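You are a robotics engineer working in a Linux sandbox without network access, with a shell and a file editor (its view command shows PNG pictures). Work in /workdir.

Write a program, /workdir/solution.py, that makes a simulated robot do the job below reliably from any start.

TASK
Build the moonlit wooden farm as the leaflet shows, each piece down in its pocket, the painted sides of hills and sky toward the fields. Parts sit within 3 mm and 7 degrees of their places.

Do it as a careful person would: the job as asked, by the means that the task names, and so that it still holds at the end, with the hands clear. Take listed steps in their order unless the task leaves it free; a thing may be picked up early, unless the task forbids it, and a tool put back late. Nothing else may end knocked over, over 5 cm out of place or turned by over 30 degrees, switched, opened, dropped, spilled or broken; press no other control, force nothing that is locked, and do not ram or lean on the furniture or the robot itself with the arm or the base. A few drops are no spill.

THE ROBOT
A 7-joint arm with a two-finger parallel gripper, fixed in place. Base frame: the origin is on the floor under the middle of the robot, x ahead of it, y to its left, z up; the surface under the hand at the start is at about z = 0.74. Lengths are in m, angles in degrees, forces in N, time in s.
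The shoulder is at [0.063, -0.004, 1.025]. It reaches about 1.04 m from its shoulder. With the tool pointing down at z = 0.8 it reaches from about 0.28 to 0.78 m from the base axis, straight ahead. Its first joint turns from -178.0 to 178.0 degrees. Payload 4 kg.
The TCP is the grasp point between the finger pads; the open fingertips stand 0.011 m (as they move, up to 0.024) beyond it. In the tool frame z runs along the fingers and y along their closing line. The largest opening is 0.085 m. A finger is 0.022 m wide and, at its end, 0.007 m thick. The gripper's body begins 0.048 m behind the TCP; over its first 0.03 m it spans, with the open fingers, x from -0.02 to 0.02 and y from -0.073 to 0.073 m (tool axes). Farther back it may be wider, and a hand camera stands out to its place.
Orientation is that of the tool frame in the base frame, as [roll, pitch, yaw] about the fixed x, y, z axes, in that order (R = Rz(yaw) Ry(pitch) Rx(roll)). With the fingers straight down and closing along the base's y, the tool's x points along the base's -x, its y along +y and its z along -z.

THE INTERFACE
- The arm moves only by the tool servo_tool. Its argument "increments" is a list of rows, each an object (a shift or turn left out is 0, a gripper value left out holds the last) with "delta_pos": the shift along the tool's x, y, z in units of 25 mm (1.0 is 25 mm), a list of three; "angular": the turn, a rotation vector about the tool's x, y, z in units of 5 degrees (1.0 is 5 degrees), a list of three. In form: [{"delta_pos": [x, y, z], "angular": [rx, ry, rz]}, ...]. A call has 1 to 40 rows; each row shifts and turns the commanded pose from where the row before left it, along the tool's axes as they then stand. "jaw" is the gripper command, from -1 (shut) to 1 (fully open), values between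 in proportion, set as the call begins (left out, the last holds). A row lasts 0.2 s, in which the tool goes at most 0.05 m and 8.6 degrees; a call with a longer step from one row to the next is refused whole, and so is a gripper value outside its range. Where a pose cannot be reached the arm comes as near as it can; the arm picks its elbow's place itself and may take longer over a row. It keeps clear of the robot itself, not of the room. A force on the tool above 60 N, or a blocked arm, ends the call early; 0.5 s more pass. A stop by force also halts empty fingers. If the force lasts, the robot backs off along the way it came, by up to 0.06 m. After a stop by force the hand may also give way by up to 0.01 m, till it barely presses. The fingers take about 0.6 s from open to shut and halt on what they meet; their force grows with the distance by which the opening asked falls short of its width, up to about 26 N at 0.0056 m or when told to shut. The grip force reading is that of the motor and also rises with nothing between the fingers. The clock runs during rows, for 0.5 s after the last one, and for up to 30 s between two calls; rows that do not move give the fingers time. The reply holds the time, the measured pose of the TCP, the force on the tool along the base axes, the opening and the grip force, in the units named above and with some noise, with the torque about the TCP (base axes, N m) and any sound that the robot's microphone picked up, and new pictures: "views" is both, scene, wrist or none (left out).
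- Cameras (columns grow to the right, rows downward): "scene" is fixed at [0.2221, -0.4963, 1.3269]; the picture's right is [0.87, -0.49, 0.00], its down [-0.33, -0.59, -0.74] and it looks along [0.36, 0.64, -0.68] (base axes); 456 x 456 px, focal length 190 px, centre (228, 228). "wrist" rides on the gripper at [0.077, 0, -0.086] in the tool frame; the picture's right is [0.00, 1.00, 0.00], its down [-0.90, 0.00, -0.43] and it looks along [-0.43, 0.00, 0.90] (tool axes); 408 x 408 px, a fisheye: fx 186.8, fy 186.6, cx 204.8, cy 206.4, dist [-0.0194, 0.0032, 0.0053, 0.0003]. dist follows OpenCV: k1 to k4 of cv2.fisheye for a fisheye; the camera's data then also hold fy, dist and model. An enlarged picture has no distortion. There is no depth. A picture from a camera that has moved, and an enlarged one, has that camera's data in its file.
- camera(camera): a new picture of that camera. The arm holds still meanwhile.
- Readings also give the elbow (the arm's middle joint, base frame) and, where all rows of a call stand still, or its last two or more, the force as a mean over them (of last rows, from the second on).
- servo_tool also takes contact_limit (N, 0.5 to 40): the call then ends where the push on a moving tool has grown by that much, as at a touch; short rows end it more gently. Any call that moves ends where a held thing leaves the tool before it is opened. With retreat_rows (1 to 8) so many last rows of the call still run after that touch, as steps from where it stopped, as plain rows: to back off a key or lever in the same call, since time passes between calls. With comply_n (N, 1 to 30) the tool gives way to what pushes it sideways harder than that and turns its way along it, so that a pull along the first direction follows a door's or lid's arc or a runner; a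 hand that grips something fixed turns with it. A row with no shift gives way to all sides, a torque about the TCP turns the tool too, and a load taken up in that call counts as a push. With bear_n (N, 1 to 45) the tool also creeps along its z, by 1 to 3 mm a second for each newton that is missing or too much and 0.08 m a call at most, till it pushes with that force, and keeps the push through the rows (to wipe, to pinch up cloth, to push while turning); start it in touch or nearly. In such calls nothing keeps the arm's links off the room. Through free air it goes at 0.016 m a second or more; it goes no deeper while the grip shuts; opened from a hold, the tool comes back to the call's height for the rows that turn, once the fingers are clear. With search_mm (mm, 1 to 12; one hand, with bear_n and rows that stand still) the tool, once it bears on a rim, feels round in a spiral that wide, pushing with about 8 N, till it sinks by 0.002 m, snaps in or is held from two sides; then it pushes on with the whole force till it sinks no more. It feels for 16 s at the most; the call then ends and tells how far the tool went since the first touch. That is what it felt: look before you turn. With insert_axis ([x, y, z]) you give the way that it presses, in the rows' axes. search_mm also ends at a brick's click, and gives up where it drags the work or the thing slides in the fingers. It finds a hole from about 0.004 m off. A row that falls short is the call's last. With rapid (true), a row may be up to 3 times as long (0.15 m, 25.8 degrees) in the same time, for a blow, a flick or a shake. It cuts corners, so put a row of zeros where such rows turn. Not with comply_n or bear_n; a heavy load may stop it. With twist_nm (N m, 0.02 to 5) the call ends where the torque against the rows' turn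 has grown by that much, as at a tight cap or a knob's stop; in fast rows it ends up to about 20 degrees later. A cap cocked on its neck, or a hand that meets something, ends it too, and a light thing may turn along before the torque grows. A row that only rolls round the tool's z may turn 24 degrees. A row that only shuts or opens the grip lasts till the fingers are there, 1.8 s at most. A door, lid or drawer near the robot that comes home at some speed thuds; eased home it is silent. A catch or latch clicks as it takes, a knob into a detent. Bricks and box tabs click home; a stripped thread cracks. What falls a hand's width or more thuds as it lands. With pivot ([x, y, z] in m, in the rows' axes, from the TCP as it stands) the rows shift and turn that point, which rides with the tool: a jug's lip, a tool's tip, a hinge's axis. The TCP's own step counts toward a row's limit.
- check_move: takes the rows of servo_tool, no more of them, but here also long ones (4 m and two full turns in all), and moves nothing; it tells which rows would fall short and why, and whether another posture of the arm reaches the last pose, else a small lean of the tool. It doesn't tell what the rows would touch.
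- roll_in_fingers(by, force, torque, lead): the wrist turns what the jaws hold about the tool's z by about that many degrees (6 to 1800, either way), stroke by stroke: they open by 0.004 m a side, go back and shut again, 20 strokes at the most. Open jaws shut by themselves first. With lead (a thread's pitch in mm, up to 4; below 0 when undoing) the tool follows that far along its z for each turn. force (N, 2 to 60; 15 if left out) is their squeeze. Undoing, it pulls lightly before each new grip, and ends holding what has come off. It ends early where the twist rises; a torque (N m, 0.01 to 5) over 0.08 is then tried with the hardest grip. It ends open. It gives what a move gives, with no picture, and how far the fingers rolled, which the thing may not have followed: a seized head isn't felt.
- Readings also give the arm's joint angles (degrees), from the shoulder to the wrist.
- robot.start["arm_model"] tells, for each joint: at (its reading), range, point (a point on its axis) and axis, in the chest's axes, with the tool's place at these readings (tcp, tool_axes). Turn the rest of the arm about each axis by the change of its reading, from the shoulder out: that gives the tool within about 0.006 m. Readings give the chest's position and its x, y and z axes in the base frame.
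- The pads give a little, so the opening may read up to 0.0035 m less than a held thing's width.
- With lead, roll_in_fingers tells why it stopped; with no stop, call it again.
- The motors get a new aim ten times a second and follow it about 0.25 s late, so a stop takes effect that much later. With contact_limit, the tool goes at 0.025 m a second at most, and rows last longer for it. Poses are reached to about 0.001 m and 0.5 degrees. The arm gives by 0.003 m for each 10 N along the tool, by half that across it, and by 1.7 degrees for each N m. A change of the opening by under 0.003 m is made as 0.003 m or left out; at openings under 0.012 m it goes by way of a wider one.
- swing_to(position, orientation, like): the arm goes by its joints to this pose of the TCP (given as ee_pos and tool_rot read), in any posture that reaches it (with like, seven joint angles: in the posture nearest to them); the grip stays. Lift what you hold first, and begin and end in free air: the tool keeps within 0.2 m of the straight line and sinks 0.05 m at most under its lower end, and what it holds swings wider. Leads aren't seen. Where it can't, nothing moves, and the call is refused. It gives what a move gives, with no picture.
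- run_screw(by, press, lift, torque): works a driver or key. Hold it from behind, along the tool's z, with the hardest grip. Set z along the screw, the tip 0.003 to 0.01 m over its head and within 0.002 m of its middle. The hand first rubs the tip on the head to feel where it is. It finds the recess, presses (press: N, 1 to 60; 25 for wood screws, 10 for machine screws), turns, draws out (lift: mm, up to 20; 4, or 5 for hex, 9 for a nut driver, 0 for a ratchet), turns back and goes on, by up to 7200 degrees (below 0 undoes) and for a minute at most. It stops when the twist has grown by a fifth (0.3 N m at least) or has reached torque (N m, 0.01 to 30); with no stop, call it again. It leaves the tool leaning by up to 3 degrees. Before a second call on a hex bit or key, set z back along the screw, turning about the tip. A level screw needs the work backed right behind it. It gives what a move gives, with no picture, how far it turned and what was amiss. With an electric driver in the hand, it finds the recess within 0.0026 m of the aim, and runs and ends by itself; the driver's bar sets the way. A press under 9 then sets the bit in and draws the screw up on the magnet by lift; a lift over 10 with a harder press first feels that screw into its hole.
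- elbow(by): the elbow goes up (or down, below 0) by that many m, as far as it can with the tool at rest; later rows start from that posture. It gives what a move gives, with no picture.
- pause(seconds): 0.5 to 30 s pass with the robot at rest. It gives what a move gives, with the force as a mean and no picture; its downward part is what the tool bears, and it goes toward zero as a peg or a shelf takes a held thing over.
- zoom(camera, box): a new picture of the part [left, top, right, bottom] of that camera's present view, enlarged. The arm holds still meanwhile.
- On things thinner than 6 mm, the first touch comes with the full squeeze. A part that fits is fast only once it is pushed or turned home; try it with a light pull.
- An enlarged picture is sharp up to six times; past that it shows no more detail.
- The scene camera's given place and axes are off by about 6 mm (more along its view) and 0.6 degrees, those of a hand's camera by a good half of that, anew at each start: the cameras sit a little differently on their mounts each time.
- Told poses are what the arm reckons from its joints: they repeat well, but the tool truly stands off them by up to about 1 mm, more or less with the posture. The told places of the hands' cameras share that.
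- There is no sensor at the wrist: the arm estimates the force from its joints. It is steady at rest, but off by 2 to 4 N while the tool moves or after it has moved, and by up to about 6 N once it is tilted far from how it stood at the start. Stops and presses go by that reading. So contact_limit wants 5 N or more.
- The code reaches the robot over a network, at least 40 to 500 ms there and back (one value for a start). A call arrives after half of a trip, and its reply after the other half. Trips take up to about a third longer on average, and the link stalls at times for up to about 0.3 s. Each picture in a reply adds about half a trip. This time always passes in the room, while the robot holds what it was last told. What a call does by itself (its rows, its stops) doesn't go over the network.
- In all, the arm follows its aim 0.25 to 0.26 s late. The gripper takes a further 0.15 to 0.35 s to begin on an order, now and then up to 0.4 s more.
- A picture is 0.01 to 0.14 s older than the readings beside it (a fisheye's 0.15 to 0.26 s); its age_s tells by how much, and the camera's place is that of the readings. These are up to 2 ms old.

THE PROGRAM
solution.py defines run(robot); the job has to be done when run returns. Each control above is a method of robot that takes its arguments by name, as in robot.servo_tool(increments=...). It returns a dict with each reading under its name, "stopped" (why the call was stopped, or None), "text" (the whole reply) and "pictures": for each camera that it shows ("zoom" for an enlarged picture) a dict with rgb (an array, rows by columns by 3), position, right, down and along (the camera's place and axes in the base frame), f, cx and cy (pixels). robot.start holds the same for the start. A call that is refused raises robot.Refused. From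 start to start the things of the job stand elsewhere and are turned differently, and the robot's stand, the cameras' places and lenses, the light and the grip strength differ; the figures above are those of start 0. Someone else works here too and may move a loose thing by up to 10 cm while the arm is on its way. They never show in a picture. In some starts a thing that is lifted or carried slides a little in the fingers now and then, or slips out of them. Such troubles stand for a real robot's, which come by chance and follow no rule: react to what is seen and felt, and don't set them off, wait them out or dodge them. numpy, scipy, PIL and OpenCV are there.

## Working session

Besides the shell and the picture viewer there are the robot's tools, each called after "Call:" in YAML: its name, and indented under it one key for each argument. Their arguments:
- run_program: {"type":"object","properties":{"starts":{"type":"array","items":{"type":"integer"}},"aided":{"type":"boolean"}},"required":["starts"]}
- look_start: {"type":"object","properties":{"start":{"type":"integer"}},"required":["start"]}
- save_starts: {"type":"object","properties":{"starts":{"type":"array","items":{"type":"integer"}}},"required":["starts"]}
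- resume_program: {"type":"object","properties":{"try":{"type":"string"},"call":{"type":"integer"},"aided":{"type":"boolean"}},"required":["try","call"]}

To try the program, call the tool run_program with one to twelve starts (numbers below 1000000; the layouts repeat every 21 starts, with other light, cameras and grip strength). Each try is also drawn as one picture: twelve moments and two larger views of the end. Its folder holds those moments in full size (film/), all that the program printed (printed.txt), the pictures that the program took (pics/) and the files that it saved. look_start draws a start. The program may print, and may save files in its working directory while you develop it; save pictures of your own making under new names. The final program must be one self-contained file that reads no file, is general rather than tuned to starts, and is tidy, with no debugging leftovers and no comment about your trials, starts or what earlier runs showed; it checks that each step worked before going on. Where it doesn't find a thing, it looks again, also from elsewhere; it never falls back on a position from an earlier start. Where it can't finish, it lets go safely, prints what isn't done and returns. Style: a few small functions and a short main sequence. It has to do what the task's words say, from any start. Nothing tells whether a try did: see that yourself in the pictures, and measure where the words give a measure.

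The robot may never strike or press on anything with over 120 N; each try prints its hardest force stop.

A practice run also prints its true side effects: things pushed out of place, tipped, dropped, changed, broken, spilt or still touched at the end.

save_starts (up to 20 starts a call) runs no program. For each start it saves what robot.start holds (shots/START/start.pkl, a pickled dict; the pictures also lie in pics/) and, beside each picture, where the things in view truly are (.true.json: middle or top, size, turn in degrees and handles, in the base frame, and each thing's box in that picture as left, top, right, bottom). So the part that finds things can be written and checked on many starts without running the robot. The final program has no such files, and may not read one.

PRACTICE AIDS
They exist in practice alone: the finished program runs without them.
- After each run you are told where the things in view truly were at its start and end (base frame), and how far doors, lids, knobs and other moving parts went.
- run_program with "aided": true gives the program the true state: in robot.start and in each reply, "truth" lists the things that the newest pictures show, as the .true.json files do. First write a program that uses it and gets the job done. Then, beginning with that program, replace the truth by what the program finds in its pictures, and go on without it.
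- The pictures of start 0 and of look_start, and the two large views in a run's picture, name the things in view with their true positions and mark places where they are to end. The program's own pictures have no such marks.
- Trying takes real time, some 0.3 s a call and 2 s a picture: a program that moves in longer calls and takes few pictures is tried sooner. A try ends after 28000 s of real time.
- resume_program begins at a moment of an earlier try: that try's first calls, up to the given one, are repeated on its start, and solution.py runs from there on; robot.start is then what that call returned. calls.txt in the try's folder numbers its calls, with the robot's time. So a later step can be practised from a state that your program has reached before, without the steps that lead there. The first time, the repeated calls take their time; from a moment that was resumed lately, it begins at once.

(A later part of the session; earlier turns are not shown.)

```bash
cd /workdir && md5sum solution.py solution_final_031.py && wc solution.py && ls runs | grep ^031 && ls runs/031_start143
```

```text
8b0c86062e430c4499a93525ca8c6f15  solution.py
8b0c86062e430c4499a93525ca8c6f15  solution_final_031.py
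 1664 10296 85003 solution.py
031_start139
031_start140
031_start141
031_start142
031_start143
031_start144
031_start145
031_start146
031_start147
031_start148
031_start149
031_start150
calls.txt
film
film.png
pics
printed.txt
solution.py
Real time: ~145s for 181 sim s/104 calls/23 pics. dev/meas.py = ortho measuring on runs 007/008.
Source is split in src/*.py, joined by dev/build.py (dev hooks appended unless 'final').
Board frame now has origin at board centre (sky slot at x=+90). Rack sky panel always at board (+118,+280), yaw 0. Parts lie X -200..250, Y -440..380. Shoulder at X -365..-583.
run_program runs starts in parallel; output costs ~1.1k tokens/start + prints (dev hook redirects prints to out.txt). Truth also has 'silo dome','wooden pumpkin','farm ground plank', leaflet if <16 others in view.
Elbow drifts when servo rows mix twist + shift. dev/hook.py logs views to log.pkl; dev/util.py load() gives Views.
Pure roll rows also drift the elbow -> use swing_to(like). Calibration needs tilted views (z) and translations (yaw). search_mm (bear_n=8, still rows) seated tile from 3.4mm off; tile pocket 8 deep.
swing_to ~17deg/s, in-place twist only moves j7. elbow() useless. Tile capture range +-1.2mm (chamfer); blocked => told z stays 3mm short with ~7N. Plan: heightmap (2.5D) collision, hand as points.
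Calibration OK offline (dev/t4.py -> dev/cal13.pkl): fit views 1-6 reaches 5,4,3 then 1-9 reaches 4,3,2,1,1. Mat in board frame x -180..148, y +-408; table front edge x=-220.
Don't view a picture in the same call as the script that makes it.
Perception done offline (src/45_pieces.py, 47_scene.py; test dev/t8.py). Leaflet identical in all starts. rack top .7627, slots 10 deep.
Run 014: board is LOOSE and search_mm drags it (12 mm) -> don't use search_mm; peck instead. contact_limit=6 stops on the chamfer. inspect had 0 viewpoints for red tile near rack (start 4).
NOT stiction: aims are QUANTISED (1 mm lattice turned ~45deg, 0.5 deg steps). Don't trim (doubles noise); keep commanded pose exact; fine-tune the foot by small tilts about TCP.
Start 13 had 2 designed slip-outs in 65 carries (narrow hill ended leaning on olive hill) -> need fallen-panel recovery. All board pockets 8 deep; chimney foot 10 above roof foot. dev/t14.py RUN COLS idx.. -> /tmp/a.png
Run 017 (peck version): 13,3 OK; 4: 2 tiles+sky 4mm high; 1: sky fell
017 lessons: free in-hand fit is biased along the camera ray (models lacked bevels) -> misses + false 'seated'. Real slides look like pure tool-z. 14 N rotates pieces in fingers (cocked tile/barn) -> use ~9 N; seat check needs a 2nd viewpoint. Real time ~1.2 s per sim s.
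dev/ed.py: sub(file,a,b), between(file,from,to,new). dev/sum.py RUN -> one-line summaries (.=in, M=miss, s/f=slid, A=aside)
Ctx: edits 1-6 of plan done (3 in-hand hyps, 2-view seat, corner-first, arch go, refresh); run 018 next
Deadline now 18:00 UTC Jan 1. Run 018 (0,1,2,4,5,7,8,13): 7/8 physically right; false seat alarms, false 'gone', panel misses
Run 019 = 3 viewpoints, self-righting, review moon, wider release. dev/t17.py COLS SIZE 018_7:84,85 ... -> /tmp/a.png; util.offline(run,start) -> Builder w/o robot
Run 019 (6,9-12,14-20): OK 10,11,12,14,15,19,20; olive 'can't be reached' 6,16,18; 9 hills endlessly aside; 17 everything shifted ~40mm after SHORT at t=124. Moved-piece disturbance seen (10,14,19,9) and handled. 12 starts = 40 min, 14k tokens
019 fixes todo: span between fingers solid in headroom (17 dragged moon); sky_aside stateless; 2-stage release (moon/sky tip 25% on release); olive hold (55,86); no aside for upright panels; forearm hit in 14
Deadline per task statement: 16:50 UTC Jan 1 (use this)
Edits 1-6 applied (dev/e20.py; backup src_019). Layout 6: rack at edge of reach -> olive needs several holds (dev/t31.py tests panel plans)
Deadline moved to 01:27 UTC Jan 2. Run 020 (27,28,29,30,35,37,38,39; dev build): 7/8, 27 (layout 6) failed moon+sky
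```

View /tmp/a.png

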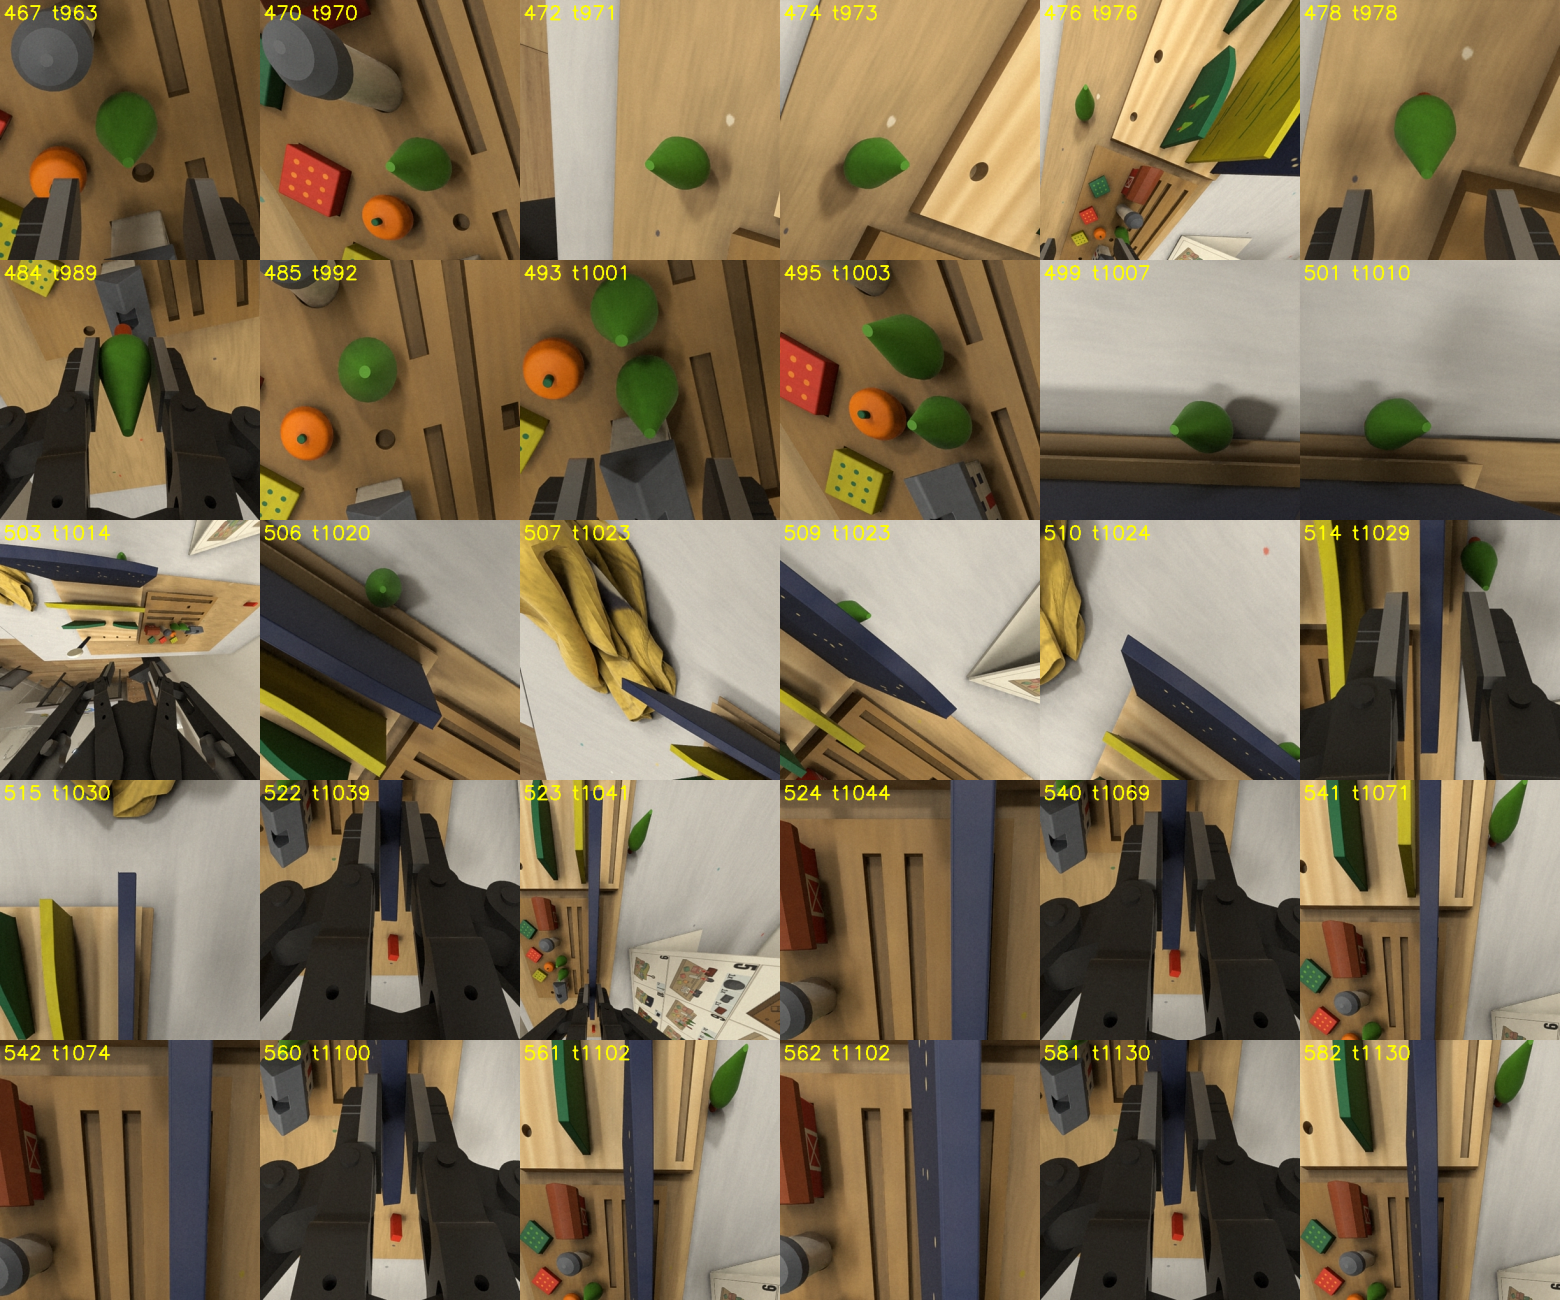

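```bash
cd /workdir; sed -n '500,620p' runs/031_start143/calls.txt | cut -c1-200; ls runs/031_start139/pics | tail -12; ls runs/031_start139/film
```

```text
500 1008.4 s servo_tool
501 1009.5 s servo_tool
502 1011.9 s servo_tool
503 1014.2 s servo_tool
504 1016.8 s servo_tool
505 1019.0 s servo_tool
506 1020.5 s servo_tool
507 1022.6 s servo_tool
508 1022.9 s zoom
509 1023.4 s zoom
510 1024.0 s zoom
511 1025.3 s servo_tool
512 1026.9 s servo_tool
513 1028.3 s servo_tool
514 1029.4 s servo_tool
515 1030.4 s servo_tool
516 1031.5 s servo_tool
517 1032.5 s servo_tool
518 1033.6 s servo_tool
519 1034.7 s servo_tool
520 1035.7 s servo_tool
521 1036.8 s servo_tool
522 1039.3 s servo_tool
523 1041.4 s servo_tool
524 1043.9 s servo_tool
525 1046.2 s servo_tool
526 1047.8 s servo_tool
527 1049.8 s servo_tool
528 1050.2 s zoom
529 1050.8 s zoom
530 1052.2 s servo_tool
531 1057.0 s servo_tool
532 1057.3 s zoom
533 1057.8 s zoom
534 1059.2 s servo_tool
535 1060.4 s servo_tool
536 1061.9 s servo_tool
537 1063.0 s servo_tool
538 1064.0 s servo_tool
539 1066.5 s servo_tool
540 1068.8 s servo_tool
541 1071.2 s servo_tool
542 1074.0 s servo_tool
543 1075.6 s servo_tool
544 1077.4 s servo_tool
545 1077.8 s zoom
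546 1078.4 s zoom
547 1079.8 s servo_tool
548 1081.0 s servo_tool
549 1082.6 s servo_tool
550 1083.7 s servo_tool
551 1086.1 s servo_tool
552 1088.4 s servo_tool
553 1090.9 s servo_tool
554 1093.1 s servo_tool
555 1094.6 s servo_tool
556 1096.5 s servo_tool
557 1096.8 s zoom
558 1097.4 s zoom
559 1098.7 s servo_tool
560 1100.0 s servo_tool
561 1101.5 s servo_tool
562 1102.5 s servo_tool
563 1103.7 s servo_tool
564 1106.2 s servo_tool
565 1108.5 s servo_tool
566 1110.9 s servo_tool
567 1113.7 s servo_tool
568 1115.0 s servo_tool
569 1116.8 s servo_tool
570 1117.2 s zoom
571 1117.8 s zoom
572 1119.2 s servo_tool
573 1120.5 s servo_tool
574 1122.0 s servo_tool
575 1123.1 s servo_tool
576 1124.2 s servo_tool
577 1125.2 s servo_tool
578 1126.3 s servo_tool
579 1127.4 s servo_tool
580 1128.4 s servo_tool
581 1129.5 s servo_tool
582 1130.5 s servo_tool
583 1133.4 s servo_tool
584 1134.7 s servo_tool
585 1137.0 s servo_tool
586 1139.4 s servo_tool
587 1141.9 s servo_tool
588 1143.5 s servo_tool
589 1145.4 s servo_tool
590 1145.7 s zoom
591 1146.3 s zoom
592 1147.7 s servo_tool
593 1149.0 s servo_tool
594 1150.4 s servo_tool
595 1151.5 s servo_tool
596 1152.5 s servo_tool
597 1153.6 s servo_tool
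598 1154.8 s servo_tool
599 1155.9 s servo_tool
600 1157.0 s servo_tool
601 1158.0 s servo_tool
602 1159.1 s servo_tool
603 1161.7 s servo_tool
604 1164.1 s servo_tool
605 1166.6 s servo_tool
606 1169.1 s servo_tool
607 1170.8 s servo_tool
608 1172.7 s servo_tool
609 1173.0 s zoom
610 1173.6 s zoom
611 1175.0 s servo_tool
612 1176.3 s servo_tool
613 1177.9 s servo_tool
614 1179.0 s servo_tool
615 1181.6 s servo_tool
616 1184.1 s servo_tool
617 1186.5 s servo_tool
618 1189.2 s servo_tool
619 1190.6 s servo_tool
620 1192.4 s servo_tool
735_zoom.json
735_zoom.png
737_zoom.json
737_zoom.png
739_zoom.json
739_zoom.png
740_zoom.json
740_zoom.png
742_zoom.json
742_zoom.png
743_zoom.json
743_zoom.png
00_0s.png
01_40s.png
02_91s.png
03_142s.png
04_207s.png
05_290s.png
06_402s.png
07_558s.png
08_768s.png
09_903s.png
10_1056s.png
11_1201s.png
```

```bash
cd /workdir && ls src && wc -l src/* && cat dev/t17.py dev/t54.py
```

```text
10_geometry.py
20_kit.py
30_view.py
40_board.py
45_pieces.py
47_scene.py
50_arm.py
60_plan.py
70_setup.py
80_job.py
  119 src/10_geometry.py
  125 src/20_kit.py
   76 src/30_view.py
  137 src/40_board.py
  211 src/45_pieces.py
  140 src/47_scene.py
  225 src/50_arm.py
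   78 src/60_plan.py
   76 src/70_setup.py
  511 src/80_job.py
 1698 total
"""t17.py COLS SIZE run:idx,idx run:idx ... -> /tmp/a.png (centre crops with overlays)"""
from util import *
ims=[]
for a in sys.argv[3:]:
    r,l=a.split(':');V,d=loadf(r.replace('_','_start'))
    for i in map(int,l.split(',')):
        im=bgr(V[i],f'{r}:{i}');last={}
        for tag,name,pose,idx in d['keep']:
            if i in idx and pose is not None and tag!='held0': last[name,tag=='find' and len(idx)>4 and len(last)]=pose
        for (name,_),pose in last.items():
            if name: draw(im,V[i],SHAPES[name],pose)
            else:
                for u in V[i].project(apply(pose,rim_points(POCKETS)[0])): cv2.circle(im,tuple(u.round().astype(int)),0,(255,255,0),-1)
        ims.append(im)
sheet(ims,int(sys.argv[1]),'/tmp/a.png',int(sys.argv[2]))
"""t54.py RUN -> /tmp/a.png: last picture of each try"""
from util import *
ims=[]
for f in sorted(glob.glob(f'/workdir/runs/{sys.argv[1]}_*/log.pkl')):
    r=f.split('/')[-2];V,d=loadf(r);ims.append(bgr(V[len(V)-1],r))
sheet(ims,4,sys.argv[2],400)
```

```bash
cd /workdir && cat > dev/t60.py <<'E'
"""t60.py RUN N OUT: the last N pictures of each try of a run (final builds)"""
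import sys,glob,cv2,numpy as np
run,n,out=sys.argv[1],int(sys.argv[2]),sys.argv[3]
rows=[]
for d in sorted(glob.glob(f'/workdir/runs/{run}_start*')):
    fs=sorted(glob.glob(d+'/pics/*.png'),key=lambda f:int(f.split('/')[-1].split('_')[0]))[-n:]
    for f in fs:
        im=cv2.resize(cv2.imread(f),(400,400));cv2.putText(im,d.split('start')[-1]+':'+f.split('/')[-1][:-4],(4,18),0,.6,(0,255,255),2);rows.append(im)
cols=4
while len(rows)%cols: rows.append(rows[0]*0)
cv2.imwrite(out,np.vstack([np.hstack(rows[i:i+cols]) for i in range(0,len(rows),cols)]))
E
python3 dev/t60.py 031 1 /tmp/b.png
cat > dev/t61.py <<'E'
"""t61.py DIR FROM TO OUT [size cols]: pictures of a try between two calls"""
import sys,glob,cv2,numpy as np
d,a,b,out=sys.argv[1],int(sys.argv[2]),int(sys.argv[3]),sys.argv[4]
size=int(sys.argv[5]) if len(sys.argv)>5 else 260; cols=int(sys.argv[6]) if len(sys.argv)>6 else 6
k=lambda f:int(f.split('/')[-1].split('_')[0])
rows=[]
for f in sorted(glob.glob(f'/workdir/runs/{d}/pics/*.png'),key=k):
    if a<=k(f)<=b:
        im=cv2.resize(cv2.imread(f),(size,size),interpolation=cv2.INTER_AREA);cv2.putText(im,str(k(f)),(4,18),0,.6,(0,255,255),2);rows.append(im)
print(len(rows))
while len(rows)%cols: rows.append(rows[0]*0)
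cv2.imwrite(out,np.vstack([np.hstack(rows[i:i+cols]) for i in range(0,len(rows),cols)]))
E
python3 dev/t61.py 031_start143 583 760 /tmp/a.png 220 7; wc -l runs/031_start143/calls.txt; uniq -c runs/031_start143/printed.txt | head -30
```

```text
25
1531 runs/031_start143/calls.txt
      1 Trouble: stopped in row 6: the held thing left the tool; the commanded pose is now the measured one
      1 Trouble: the sky has shifted in the fingers
      1 Trouble: the sky can't be reached
      1 Trouble: the tree is not where it was
      2 Trouble: the tree is not in sight
    107 Trouble: the sky can't be reached
      1 Not done: right tree, chimney, wide hill, narrow hill, olive hill, moon, sky
```

```bash
cd /workdir && cat src/80_job.py
```

```text
# ---------------------------------------------------------------- building

# Where a piece is tried, in turn, around the place at which its pocket is seen.
PECKS = np.vstack([np.zeros((2, 3)), ring(0.9, 0, 4), ring(1.7, 0, 5)]) * MM

# The sidesteps, in the board's frame, by which a route may keep within the arm's reach.
DETOURS = 0.07 * np.array([-Y, Y, X, -2 * Y, 2 * Y, 2 * X, -3 * Y, 3 * Y])

# How a piece may sit in its pocket: home, or not.
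IN_POCKET = [((0.4, 0.4, 0.4, 0.3, 0.3, 1), (3, 1.5, 1), 0), ((2, 2, 3, 8, 8, 3), (14, 8, 5, 3, 1.5, 1), 0)]


def in_hand(shape):
    """How a piece may sit in the fingers: as gripped, slid along them, or turned in them; a round one also rolls."""
    roll = 0.3 if shape.folds else 3
    return [((0.3, 0.5, 0.3, roll, 0.3, 0.2), (3, 1.5, 1), 0),
            ((0.1, 0.5, 5, roll, 0.3, 0.2), (10, 6, 3, 1.5, 1), 0.045),
            ((4, 0.5, 4, roll + 0.2, 6, 0.3), (12, 8, 5, 3, 1.5, 1), 0.14)]


class Builder:
    def __init__(self, robot):
        self.arm = Arm(robot)
        self.eye = Eye(self.arm)
        self.scene = explore(self.arm, self.eye)
        self.held = self.grasp = self.origin = None
        self.standpoints = itertools.cycle(STANDPOINTS[1:] + STANDPOINTS[:1])
        keep("board", "", self.scene.board, [])  # DEV

    # moving about

    def headroom(self, relief, tool, gap):
        """How far the hand, the span of its fingers and what it holds are above the things around, at this pose."""
        points = [hand_points(round(gap, 3)), np.linspace(-gap / 2 * Y, gap / 2 * Y, 15) + fingertips(0) * Z]
        if self.held:
            points.append(apply(inverse(self.grasp), self.held.shape.cloud))
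        return relief.room(apply(tool, np.vstack(points)), 4)

    def above(self, tool, gap=None):
        """The lowest pose straight above, at which the hand is clear of everything."""
        room = self.headroom(self.scene.relief(self.held), tool, gap or self.arm.gap)
        return shift(z=max(0, 0.015 - room)) @ tool

    def route(self, relief, start, end, gap):
        """The corners of an arch between two poses that is no higher than what is in the way demands."""
        first, last = (frame(pose[:3, :3], (*pose[:2, 3], 0)) for pose in (start, end))
        way = [first] + self.arm.way(first, last, 10 * MM, ease=1)
        clearance = 0.02 if self.held else 0.012
        heights = maximum_filter1d([clearance - self.headroom(relief, pose, gap) for pose in way], 5)
        heights[[0, -1]] = np.maximum(heights[[0, -1]], (start[2, 3], end[2, 3]))
        return [shift(z=heights[index]) @ way[index] for index in arch(heights)]

    def find_route(self, target, gap):
        """The direct route to the target or, if that leaves the arm's reach, one by a place beside either end."""
        arm, relief = self.arm, self.scene.relief(self.held)

        def in_reach(route):
            corners = [pose for pose in route if min(apart(pose, arm.aim)[0], apart(pose, target)[0]) > 5 * MM]
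            stretches = [arm.stretch(pose) for leg in zip(route, route[1:]) for pose in arm.way(*leg, 0.03, ease=1)]
            return min(stretches) > min(LEAST_STRETCH, arm.stretch(arm.aim)) - 5 * MM and arm.reaches(*corners)

        direct = self.route(relief, arm.aim, target, gap)
        if in_reach(direct):
            return direct
        for aside, pose in itertools.product(DETOURS @ self.scene.board[:3, :3].T, (arm.aim, target)):
            detour = self.route(relief, arm.aim, shift(*aside) @ pose, gap)
            detour += self.route(relief, detour[-1], target, gap)
            if in_reach(detour):
                note("  DETOUR", aside)  # DEV
                return detour
        return direct

    def go(self, target, gap=None, rest=3):
        """Goes to the target over whatever is in the way; tells whether the arm got there."""
        arm = self.arm
        for _ in range(2):
            first, *corners = self.find_route(target, max(gap or 0, arm.gap))
            if first[2, 3] > arm.aim[2, 3] + 2 * MM:
                arm.travel(first, pace=25 * MM)
            if corners[-1][2, 3] > target[2, 3]:
                corners.append(target)
            arm.travel(*corners, rest=rest, gap=gap)
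            if np.linalg.norm((arm.aim - target)[:2, 3]) < 15 * MM and arm.aim[2, 3] < target[2, 3] + 15 * MM:
                return True
        return False

    def turn_hand(self, twist):
        """Makes a large twist of the empty hand in the free air over the fields."""
        arm = self.arm
        if arm.needs_swing(twist):
            self.go(arm.pose_at(np.r_[apply(self.scene.board, (-0.05, 0, 0.21)), 0, 0, 0, arm.twist(arm.aim)]), rest=0)
            arm.twist_to(twist)

    # looking

    def look_around(self):
        """Surveys the table again, from elsewhere, for the pieces that aren't where they were, loose or seated."""
        scene = self.scene
        self.turn_hand(0)
        self.go(self.eye.vantage(apply(scene.board, (-0.1, 0, 0)), 0.4 * Z), 0.085, rest=0)
        views = survey(self.arm, self.eye, scene.board @ next(self.standpoints))
        scene.search_lost(views)
        note("  shows", *[likeness(p.shape, p.pose, showing(views, p.shape, p.pose), scene.ground) for k, p in scene.seated.items() if scene.uppermost(k)])  # DEV
        for place in filter(scene.uppermost, reversed(STEPS)):
            piece = scene.seated[place]
            if (place in TOP_HEAVY or scene.misses(views, piece)) and self.attempt(self.check_seat, piece, piece.pose):
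                scene.undo(place)
        scene.search_moved(views)

    def close_ups(self, piece):
        ends = (-0.09, 0.09) if piece.shape.long else [0]
        radius = min(piece.shape.radius + 0.025, 0.085)
        return [self.eye.zoom(apply(piece.pose, piece.shape.middle + end * Y), radius) for end in ends]

    def viewpoints(self, piece, twist):
        """Poses within reach from which nothing hides the piece."""
        arm, others, peak = self.arm, self.scene.relief(piece), np.r_[piece.middle[:2], piece.top]
        outward = apply(turn(Z, arm.bearing(peak)), -Y)
        for aside in ((0, 0.08), (0, -0.08), (-0.08, 0), (0.06, 0), (0, 0)):
            for lean, height in ((0, 0.16), (20, 0.16), (-15, 0.16), (35, 0.16), (-15, 0.23)):
                tool = arm.pose_at(np.r_[peak + height * Z, lean * outward, twist])
                tool = self.above(shift(*(tool[:2, :2] @ aside)) @ tool @ shift(*-self.eye.place[:3, 3]), 0.07)
                sight = np.linspace(peak, (tool @ self.eye.place)[:3, 3], 60)
                if others.room(sight, 2) > 0 and arm.reaches(tool):
                    yield tool
                    break
        yield self.eye.vantage(peak, 0.35 * Z, twist)

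    def look_at(self, piece, twist, sides):
        """Close-ups of a piece from so many sides."""
        self.turn_hand(twist)
        views = []
        for tool in itertools.islice(self.viewpoints(piece, twist), sides):
            self.go(tool, 0.07)
            views += self.close_ups(piece)
        return views

    def inspect(self, piece, twist):
        """Finds a piece anew in close-ups, and returns them."""
        before, views = piece.pose, self.look_at(piece, twist, 3 if piece.shape.small else 2)
        score, piece.pose = fit_resting(piece.shape, piece.pose, views, self.scene.ground, 0.01)
        keep("inspect", piece.name, piece.pose, views)  # DEV
        if piece.shape.small or score < 0.6:
            self.scene.search(views, piece, 0.85, before)
        if piece.pose is None:
            raise Failed(f"the {piece.name} is not where it was")
        if piece is self.scene.sky:
            self.scene.face_sky(views)
        note("  inspect", score, piece.score, vec(inverse(self.scene.board) @ piece.pose)[:3], "tilt", round(angle(Z, piece.pose[:3, 2])), "moved", np.linalg.norm(apply(before, piece.shape.middle) - piece.middle) * 1000)  # DEV
        return views

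    def check_grasp(self):
        """Measures how the piece sits in the fingers; tells whether that could be made out."""
        piece, tool, ground = self.held, self.arm.pose, self.scene.ground
        piece.pose = tool @ inverse(self.grasp)
        views = self.close_ups(piece)
        finds = fit_cases(piece.shape, piece.pose, views, ground, in_hand(piece.shape), tool @ shift(z=0.018))
        before = piece.pose  # DEV
        not_risen = [find for find in finds if find[1][2, 3] < piece.pose[2, 3] + 1.5 * MM]
        score, piece.pose = likeliest(finds[:1] + not_risen)
        note("  inhand", *[f[0] for f in finds], ["", "SLID", "FREE"][[f[1] is piece.pose for f in finds].index(True)], "foot", tool[:3, :3].T @ (piece.pose - before)[:3, 3] * 1000, "rot", vec(inverse(tool) @ piece.pose @ inverse(before) @ tool)[3:], "gap", self.arm.gap * 1000); keep("held0", piece.name, before, views); keep("held", piece.name, piece.pose, views)  # DEV
        self.grasp = inverse(piece.pose) @ tool
        return score > 0.2

    def fit_pockets(self, plank, empty, point, radius=0.07):
        """The pose of the board or the rack by the rims of the empty pockets around a point, or None."""
        view = self.eye.zoom(point, radius)
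        view.hidden += view.silhouette([solid for piece in self.scene.pieces for solid in piece.solids()], margin=2)
        pose, _, share = fit_board([view], plank, self.eye.mount, (4, 2, 1, 1), SLIDING, FIXED, empty)
        note("  board", share, vec(inverse(plank) @ pose)[[0, 1, 2, 5]].round(2).tolist()); keep("plank", "", pose, [view])  # DEV
        return pose if share > (0.4 if apart(plank, pose)[0] < 1.5 * MM else 0.6) else None

    def check_board(self, point):
        """Measures where the board is, and looks for it from higher up if it has been moved."""
        scene, empty = self.scene, self.scene.empty_pockets()
        board = self.fit_pockets(scene.board, empty, point)
        if board is None:
            back = self.arm.aim
            self.go(self.eye.vantage(scene.board[:3, 3], 0.36 * Z, self.arm.twist(back)))
            self.held.pose = self.arm.pose @ inverse(self.grasp)
            for guess in (scene.board, match_board(self.eye.zoom(scene.board[:3, 3], 0.25), empty)):
                board = self.fit_pockets(guess, empty, guess[:3, 3], 0.15) if board is None else board
        if board is None and len(empty) > 2:
            raise Failed("the board is not in sight")
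        scene.move_board(scene.board if board is None else board)

    def check_place(self, place, twin):
        """Holds the piece beside its place and measures both; returns the pose in which it will sit."""
        scene, arm, shape = self.scene, self.arm, self.held.shape
        seat = scene.seat(place)
        home = seat @ twin @ self.grasp
        ahead = unit(home[:3, 0] * (1, 1, 0))
        if shape.folds == 1:
            asides = np.outer((0.025, -0.025, 0.017, -0.015), seat[:3, 0])
        else:
            asides = np.outer((-0.045, -0.02, 0), ahead)
        tools = [self.above(shift(*aside + (shape.sink + 0.012) * Z) @ home) for aside in asides]
        self.go(min(tools, key=lambda tool: (not arm.reaches(tool), tool[2, 3] > home[2, 3] + 0.11)))
        if not self.check_grasp():
            raise Failed(f"the {self.held.name} has shifted in the fingers")
        point = seat[:3, 3] + min(shape.size[1] / 2, 0.08) * ahead
        if place == "rack":
            rack = self.fit_pockets(scene.rack, ["sky"], point)
            scene.rack = scene.rack if rack is None else rack
        else:
            self.check_board(point)
        if place in STACKED:
            base = scene.seated[STACKED[place][0]]
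            views = self.close_ups(base)
            views[0].hidden += views[0].silhouette(self.held.solids())
            before = base.pose  # DEV
            play = (0.5, 0.5, 0.05, 0.3, 0.3, 1)
            base.pose = fit_piece(base.shape, base.pose, views, scene.ground, play, (3, 2, 1, 1))
            note("  base", likeness(base.shape, base.pose, views, scene.ground), vec(inverse(before) @ base.pose)); keep("base", base.name, base.pose, views)  # DEV
        return scene.seat(place) @ twin

    def check_seat(self, piece, seat, views=()):
        """Looks from several sides whether a piece sits home."""
        piece.pose = seat
        for sides in (1 if views else 2, 3):
            views = [*views, *self.look_at(piece, self.arm.twist(self.arm.aim), sides)]
            finds = fit_cases(piece.shape, seat, views, self.scene.relief(piece), IN_POCKET, seat)
            score, pose = likeliest(finds)
            note("  seat", finds[0][0], finds[1][0], (apply(inverse(seat) @ finds[1][1], piece.shape.middle) - piece.shape.middle) * 1000, vec(inverse(seat) @ finds[1][1])[3:]); keep("seat", piece.name, pose, views)  # DEV
            off = (apply(inverse(seat) @ pose, piece.shape.middle) - piece.shape.middle) / MM
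            if score > 0.3 and np.abs(off).max() < 4.3 and off[2] < 2.4 and angle(pose[:3, 2], seat[:3, 2]) < 6:
                return
        if score < 0.5:
            self.scene.search(views[-4:], piece, 0.85, pose)
        if score >= 0.5 or piece.pose is None:
            piece.pose = pose
        raise Failed(f"the {piece.name} does not sit home")

    # handling

    def pick(self, piece, plan, views):
        """Takes a last look at the piece from just above it, and grips it."""
        arm, gap, ground = self.arm, plan.width + PICK_ROOM, self.scene.ground
        self.turn_hand(arm.twist(piece.pose @ plan.grasp))
        rise = piece.top - apply(piece.pose @ plan.grasp, hand_points(gap))[:, 2].min()
        if not self.go(self.above(shift(z=rise + 0.025) @ piece.pose @ plan.grasp, gap), gap):
            raise Failed(f"the {piece.name} is out of reach")
        last = self.close_ups(piece)
        before = piece.pose  # DEV
        piece.pose = fit_piece(piece.shape, piece.pose, views + last, ground, (5, 5, 0.3, 0.01, 0.01, 3), (3, 1.5, 1))
        score = likeness(piece.shape, piece.pose, last, ground)
        keep("hover", piece.name, piece.pose, last)  # DEV
        if score < 0.25:
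            raise Failed(f"the {piece.name} has moved")
        tool = piece.pose @ plan.grasp
        upward = unit(Z - tool[2, 1] * tool[:3, 1]) * (rise + 0.006)
        arm.travel(shift(*upward) @ tool, pace=10 * MM)
        if apart(arm.pose, arm.aim)[0] > 1.2 * MM:
            arm.travel(shift(*(arm.aim - arm.pose)[:3, 3]) @ arm.aim)
        for _ in range(2):
            arm.press((tool - arm.pose)[2, 3] * upward / upward[2], 10)
            if (arm.pose - tool)[2, 3] < 1.5 * MM:
                break
        if (arm.pose - tool)[2, 3] > 3 * MM or apart(arm.pose, tool)[0] > 5 * MM:
            note("  met", vec(inverse(tool) @ arm.pose), arm.state["wrist_force"])  # DEV
            raise Failed(f"the fingers met something beside the {piece.name}")
        arm.grip(0)
        note("  grip", score, apart(before, piece.pose)[0] * 1000, "gap", arm.gap * 1000, plan.width * 1000, vec(inverse(tool) @ arm.pose))  # DEV
        if abs(arm.gap - plan.width) > 4 * MM:
            arm.grip(max(gap, arm.gap + RELEASE_ROOM))
            raise Failed(f"the fingers missed the {piece.name}")
        off = inverse(tool) @ arm.pose
        self.held, self.origin = piece, piece.pose
        self.grasp = plan.grasp @ shift(off[0, 3], 0, off[2, 3]) @ turn(Y, np.degrees(off[0, 2]))
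        arm.travel(shift(z=0.02) @ arm.aim, pace=6 * MM)

    def lead_with_corner(self, seat, depth):
        """Sets a corner of a long panel into the slot, slides it to the slot's end and levels the panel about it."""
        arm, outward = self.arm, np.sign(self.grasp[1, 0]) * Y
        corner, axis = outward * self.held.shape.size[1] / 2, np.cross(Z, outward)
        tilted = seat @ shift(*(depth + 0.003) * Z - 0.004 * outward) @ about(corner, turn(axis, 2.5))
        arm.settle(tilted @ self.grasp, apply(inverse(self.grasp), corner))
        arm.press(-(depth + 0.001) * Z, 10)
        arm.press(0.0065 * seat[:3, :3] @ outward, 7)
        level = arm.aim @ inverse(self.grasp) @ about(corner, turn(axis, -2.5))
        arm.move(level @ self.grasp, pace=1.5 * MM, contact_limit=10)

    def lower(self, seat, depth, tries):
        """Lowers the held piece over this depth into a pose; tells whether it got far enough down to be let go."""
        arm, home = self.arm, seat @ self.grasp
        if not self.go(self.above(shift(z=depth + 0.008) @ home), rest=0):
            raise Failed(f"the place of the {self.held.name} is out of reach")
        if self.held.shape.long and depth > 4 * MM:
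            self.lead_with_corner(seat, depth)
        else:
            arm.settle(shift(z=depth + 0.003) @ home, inverse(self.grasp)[:3, 3])
        first = home[:3, :3].T @ (arm.pose @ inverse(self.grasp) - seat)[:3, 3] * 1000  # DEV
        arm.press((home[2, 3] - 0.003 - arm.aim[2, 3]) * Z, 10)
        enough = max(2.7 * MM, depth - 3 * MM if tries else 0)
        note("  down", "n", arm.attempts, first, home[:3, :3].T @ (arm.pose @ inverse(self.grasp) - seat)[:3, 3] * 1000, arm.state["wrist_force"], "j3", arm.state["joint angles"][2], "MISS" * int(arm.pose[2, 3] - home[2, 3] > enough))  # DEV
        if arm.gap < 4 * MM:
            raise Failed(f"the {self.held.name} has slipped out")
        return arm.pose[2, 3] - home[2, 3] < enough

    def release(self):
        """Lets the piece settle between the fingers, opens them as wide as there is room for, and draws them up."""
        arm, piece, relief = self.arm, self.held, self.scene.relief(self.held)
        piece.pose, self.held = arm.pose @ inverse(self.grasp), None
        narrow, *wider = np.clip(arm.gap + np.array([RELEASE_ROOM, 0.011, 0.024]), 0.013, 0.085).round(4)
        if not piece.shape.small:
            arm.move(rest=9, gap=narrow)
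        arm.grip(max([narrow] + [gap for gap in wider if relief.room(apply(arm.pose, hand_points(gap)), 4) > -MM]))
        arm.travel(shift(z=max(0.02, piece.top + 0.054 - arm.pose[2, 3])) @ arm.aim, pace=10 * MM, rest=3)

    def insert(self, place, twin):
        """Puts the held piece into its place; where it lands on the rim, it is lifted and tried anew."""
        piece = self.held
        most = len(PECKS) if not piece.shape.small else 6 if self.origin[2, 2] > 0.99 else 4
        for tries, peck in enumerate(PECKS[:most]):
            seat = self.check_place(place, twin)
            if self.lower(shift(*peck) @ seat, RACK_DEPTH if place == "rack" else piece.shape.sink, tries):
                self.release()
                return self.check_seat(piece, seat, self.close_ups(piece))
        raise Failed(f"the {piece.name} does not go in")

    def put_down(self, target):
        depth = max(0, self.scene.ground.at(target[:3, 3]) - apply(target, self.held.shape.points)[:, 2].min())
        for tries, peck in enumerate(PECKS[:1 if depth < 4 * MM else None]):
            self.go(self.above(target @ self.grasp))
            self.check_grasp()
            if self.lower(shift(*peck) @ target, depth, tries):
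                break
        self.release()

    def push(self, start, way):
        """Lowers the shut fingers beside a piece and pushes it along."""
        arm = self.arm
        self.turn_hand(arm.twist(start))
        if self.go(self.above(shift(z=0.025) @ start), 0.0):
            arm.press((start - arm.aim)[:3, 3], 10)
            arm.press(way, 22)
            arm.travel(shift(z=0.04) @ arm.aim, pace=10 * MM)

    # choosing what to do

    def free_spots(self, piece):
        """Level places on the mat with the most room around them."""
        level = self.scene.mat[:, 2].max()
        room = self.scene.relief(piece).clearings(level - MM, level + MM)
        for _ in range(2):
            cell = np.array(np.unravel_index(room.argmax(), room.shape))
            cv2.circle(room, cell[::-1].tolist(), 50, 0, -1)
            yield shift(*(cell - Relief.CELLS // 2) * Relief.CELL, level)

    def plan_aside(self, piece, place):
        """A move to a free spot: upright if possible, else lying so that it can be stood up next."""
        shape, relief, spots = piece.shape, self.scene.relief(piece), list(self.free_spots(piece))

        def targets(rest):
            rest = rest @ shift(*-shape.middle)
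            rest = shift(z=-apply(rest, shape.points)[:, 2].min()) @ rest
            return [spot @ turn(Z, yaw) @ rest for spot in spots for yaw in range(0, 360, 30)]

        def move(pose, targets):
            twins = shape.twins if shape.folds else shape.twins[:1]
            return plan_move(self.arm, relief, shape, pose, [target @ twin for target in targets for twin in twins], 55)

        def stand_up(pose):
            if not shape.small:
                return move(pose, [self.scene.seat(place)])
            plans = (move(pose, targets(turn(Y, tilt))) for tilt in shape.self_righting)
            return next((plan for plan in plans if plan and plan.cost < 260), None)

        def lay_down(rest):
            pairs = [(move(piece.pose, [target]), stand_up(target)) for target in targets(rest)]
            return min(filter(all, pairs), key=lambda pair: pair[0].cost + 2 * pair[1].cost, default=[None])[0]

        detours = filter(None, map(lay_down, shape.rests[1:]))
        return stand_up(piece.pose) or next(detours, None) or move(piece.pose, targets(shape.rests[0]))

    def plan_into(self, piece, place):
        targets = [self.scene.seat(place) @ twin for twin in piece.shape.twins]
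        lean = 20 if piece.shape.small else 55
        return plan_move(self.arm, self.scene.relief(piece), piece.shape, piece.pose, targets, lean)

    def plan_push(self, piece):
        """The tool's pose behind a piece that is too hemmed in to be gripped, and its way toward more room; or None."""
        relief, cloud = self.scene.relief(piece), apply(piece.pose, piece.shape.cloud)
        room = np.sqrt(relief.clearings(0, cloud[:, 2].min() + 4 * MM))
        directions = sorted(ring(1, 0, 16), key=lambda ahead: -room[tuple(relief.cells(cloud + 0.018 * ahead).T)].sum())
        for ahead, side in itertools.product(directions[:8], (90, 270, 0, 180)):
            behind = piece.middle + (((cloud - piece.middle) @ ahead).min() - 0.016) * ahead
            tool = shift(*behind) @ turn(Z, np.degrees(np.arctan2(ahead[1], ahead[0])) + side) @ DOWN
            swept = np.vstack([apply(tool, hand_points(0)) + length * ahead for length in (0, 0.018, 0.036)])
            tool = shift(z=1.5 * MM - relief.room(swept, 1)) @ tool
            if tool[2, 3] - fingertips(0) < piece.top - 3 * MM and self.arm.reaches(tool, shift(z=0.05) @ tool):
                return tool, 0.036 * ahead
        return None

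    def behind_sky(self, piece):
        x, y, _ = apply(inverse(self.scene.seat("rack")), piece.middle)
        return piece.shape.small and -0.05 < x < 0.13 and abs(y) < 0.2

    def sky_aside(self):
        """Whether the sky has yet to be set upright in its rack again."""
        scene, sky = self.scene, self.scene.sky
        return sky in scene.loose() and sky.pose is not None and (scene.on_board(sky) or sky.tilt > 4)

    def has_room(self, piece, place):
        scene, seat = self.scene, self.scene.seat(place)
        relief = scene.relief(piece, *{scene.sky} & {*scene.loose()})
        return plan_move(self.arm, relief, piece.shape, shift(z=0.05) @ seat, [seat], 20) is not None

    def bring(self, piece, place, twist=0.0):
        """Moves a piece into a place, or else does something that makes this possible; tells whether it is there."""
        views = self.inspect(piece, twist)
        plan = self.plan_into(piece, place)
        if plan:
            note("  plan", plan.cost, vec(plan.grasp)[:3], "pitch", angle(-Z, plan.grasp[:3, 2]), "twist", round(self.arm.twist(piece.pose @ plan.grasp)), round(self.arm.twist(plan.target @ plan.grasp)))  # DEV
            self.pick(piece, plan, views)
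            self.insert(place, inverse(self.scene.seat(place)) @ plan.target)
            return True
        if not self.has_room(piece, place):
            raise Failed(f"something is in the way of the {piece.name}")
        plan = self.plan_aside(piece, place)
        if plan:
            note("  plan ASIDE", plan.cost, vec(plan.grasp)[:3], "pitch", angle(-Z, plan.grasp[:3, 2]), "tilt", angle(Z, plan.target[:3, 2]))  # DEV
            self.pick(piece, plan, views)
            self.put_down(plan.target)
        elif self.behind_sky(piece) and not self.scene.on_board(self.scene.sky):
            note("  SKY ASIDE")  # DEV
            self.bring(self.scene.sky, "olive hill")
        elif piece.shape.small and (push := self.plan_push(piece)):
            note("  PUSH", push[1] * 1000)  # DEV
            self.push(*push)
        else:
            raise Failed(f"the {piece.name} can't be reached")
        return False

    def advance(self, place):
        """One try at filling a place."""
        scene, pieces = self.scene, [piece for piece in self.scene.loose() if piece.name == kind(place)]
        if any(piece.pose is None for piece in pieces + [scene.sky]):
            self.look_around()
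        plans = {piece: self.plan_into(piece, place) for piece in pieces if piece.pose is not None}
        if not plans:
            raise Failed(f"the {kind(place)} is not in sight")
        costs = {piece: plan.cost if plan else 1000 + piece.tilt for piece, plan in plans.items()}
        piece = min(plans, key=lambda piece: (not scene.on_board(piece), costs[piece]))
        if piece is not scene.sky and self.sky_aside() and not self.behind_sky(piece):
            note("  SKY BACK")  # DEV
            self.bring(scene.sky, "rack")
        elif self.bring(piece, place, self.arm.twist(piece.pose @ plans[piece].grasp) if plans[piece] else 0):
            scene.seated[place] = piece

    def attempt(self, step, *arguments):
        """Takes a step; reports and returns what went wrong in it, or None."""
        try:
            step(*arguments)
        except (Failed, self.arm.robot.Refused) as trouble:
            note("  FAILED", trouble)  # DEV
            print("Trouble:", trouble)
            return str(trouble)
        return None

    def recover(self):
        """Gets the hand empty after a step that failed: sets a small piece down on the mat, any other where it was."""
        piece, arm = self.held, self.arm
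        if piece and arm.gap > 4 * MM:
            targets, attitude = [self.origin], (arm.pose @ inverse(self.grasp))[:3, :3]
            if piece.shape.small and attitude[2, 2] > 0.99:
                targets += [frame(attitude, spot[:3, 3]) for spot in self.free_spots(piece)]
            self.attempt(self.put_down, max(targets[::-1], key=lambda target: arm.reaches(target @ self.grasp)))
        if self.held:
            arm.grip(arm.gap + 0.015)
            piece.pose, self.held = None, None

    def fill(self, place):
        """Tries to fill a place until it is filled, or the same thing keeps going wrong."""
        troubles = Counter()
        for _ in range(12):
            if place in self.scene.seated or place in STACKED and STACKED[place][0] not in self.scene.seated:
                return
            if len(LOG) > 480: return  # DEV
            note("STEP", place)  # DEV
            if trouble := self.attempt(self.advance, place):
                self.recover()
                troubles[trouble] += 1
                if troubles[trouble] > 3:
                    return

    def build(self, places):
        """Fills these places in turn, and again those that a look around shows not to be filled."""
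        for _ in range(3):
            for place in places:
                self.fill(place)
            if not self.attempt(self.look_around) and all(place in self.scene.seated for place in places):
                return

    def withdraw(self):
        self.go(self.eye.vantage(apply(self.scene.board, (-0.1, 0, 0)), 0.35 * Z, self.arm.twist(self.arm.aim)), rest=2)
        self.eye.zoom(self.scene.board[:3, 3], 0.15)  # DEV


def run(robot):
    seated = {}
    try:
        builder = Builder(robot)
        seated = builder.scene.seated
        builder.build(FARMYARD)
        builder.build(STEPS)
        builder.withdraw()
    except (Failed, robot.Refused) as trouble:
        print("Stopped:", trouble)
    missing = [place for place in STEPS if place not in seated]
    print("Not done: " + ", ".join(missing) if missing else "The farm is built.")
```

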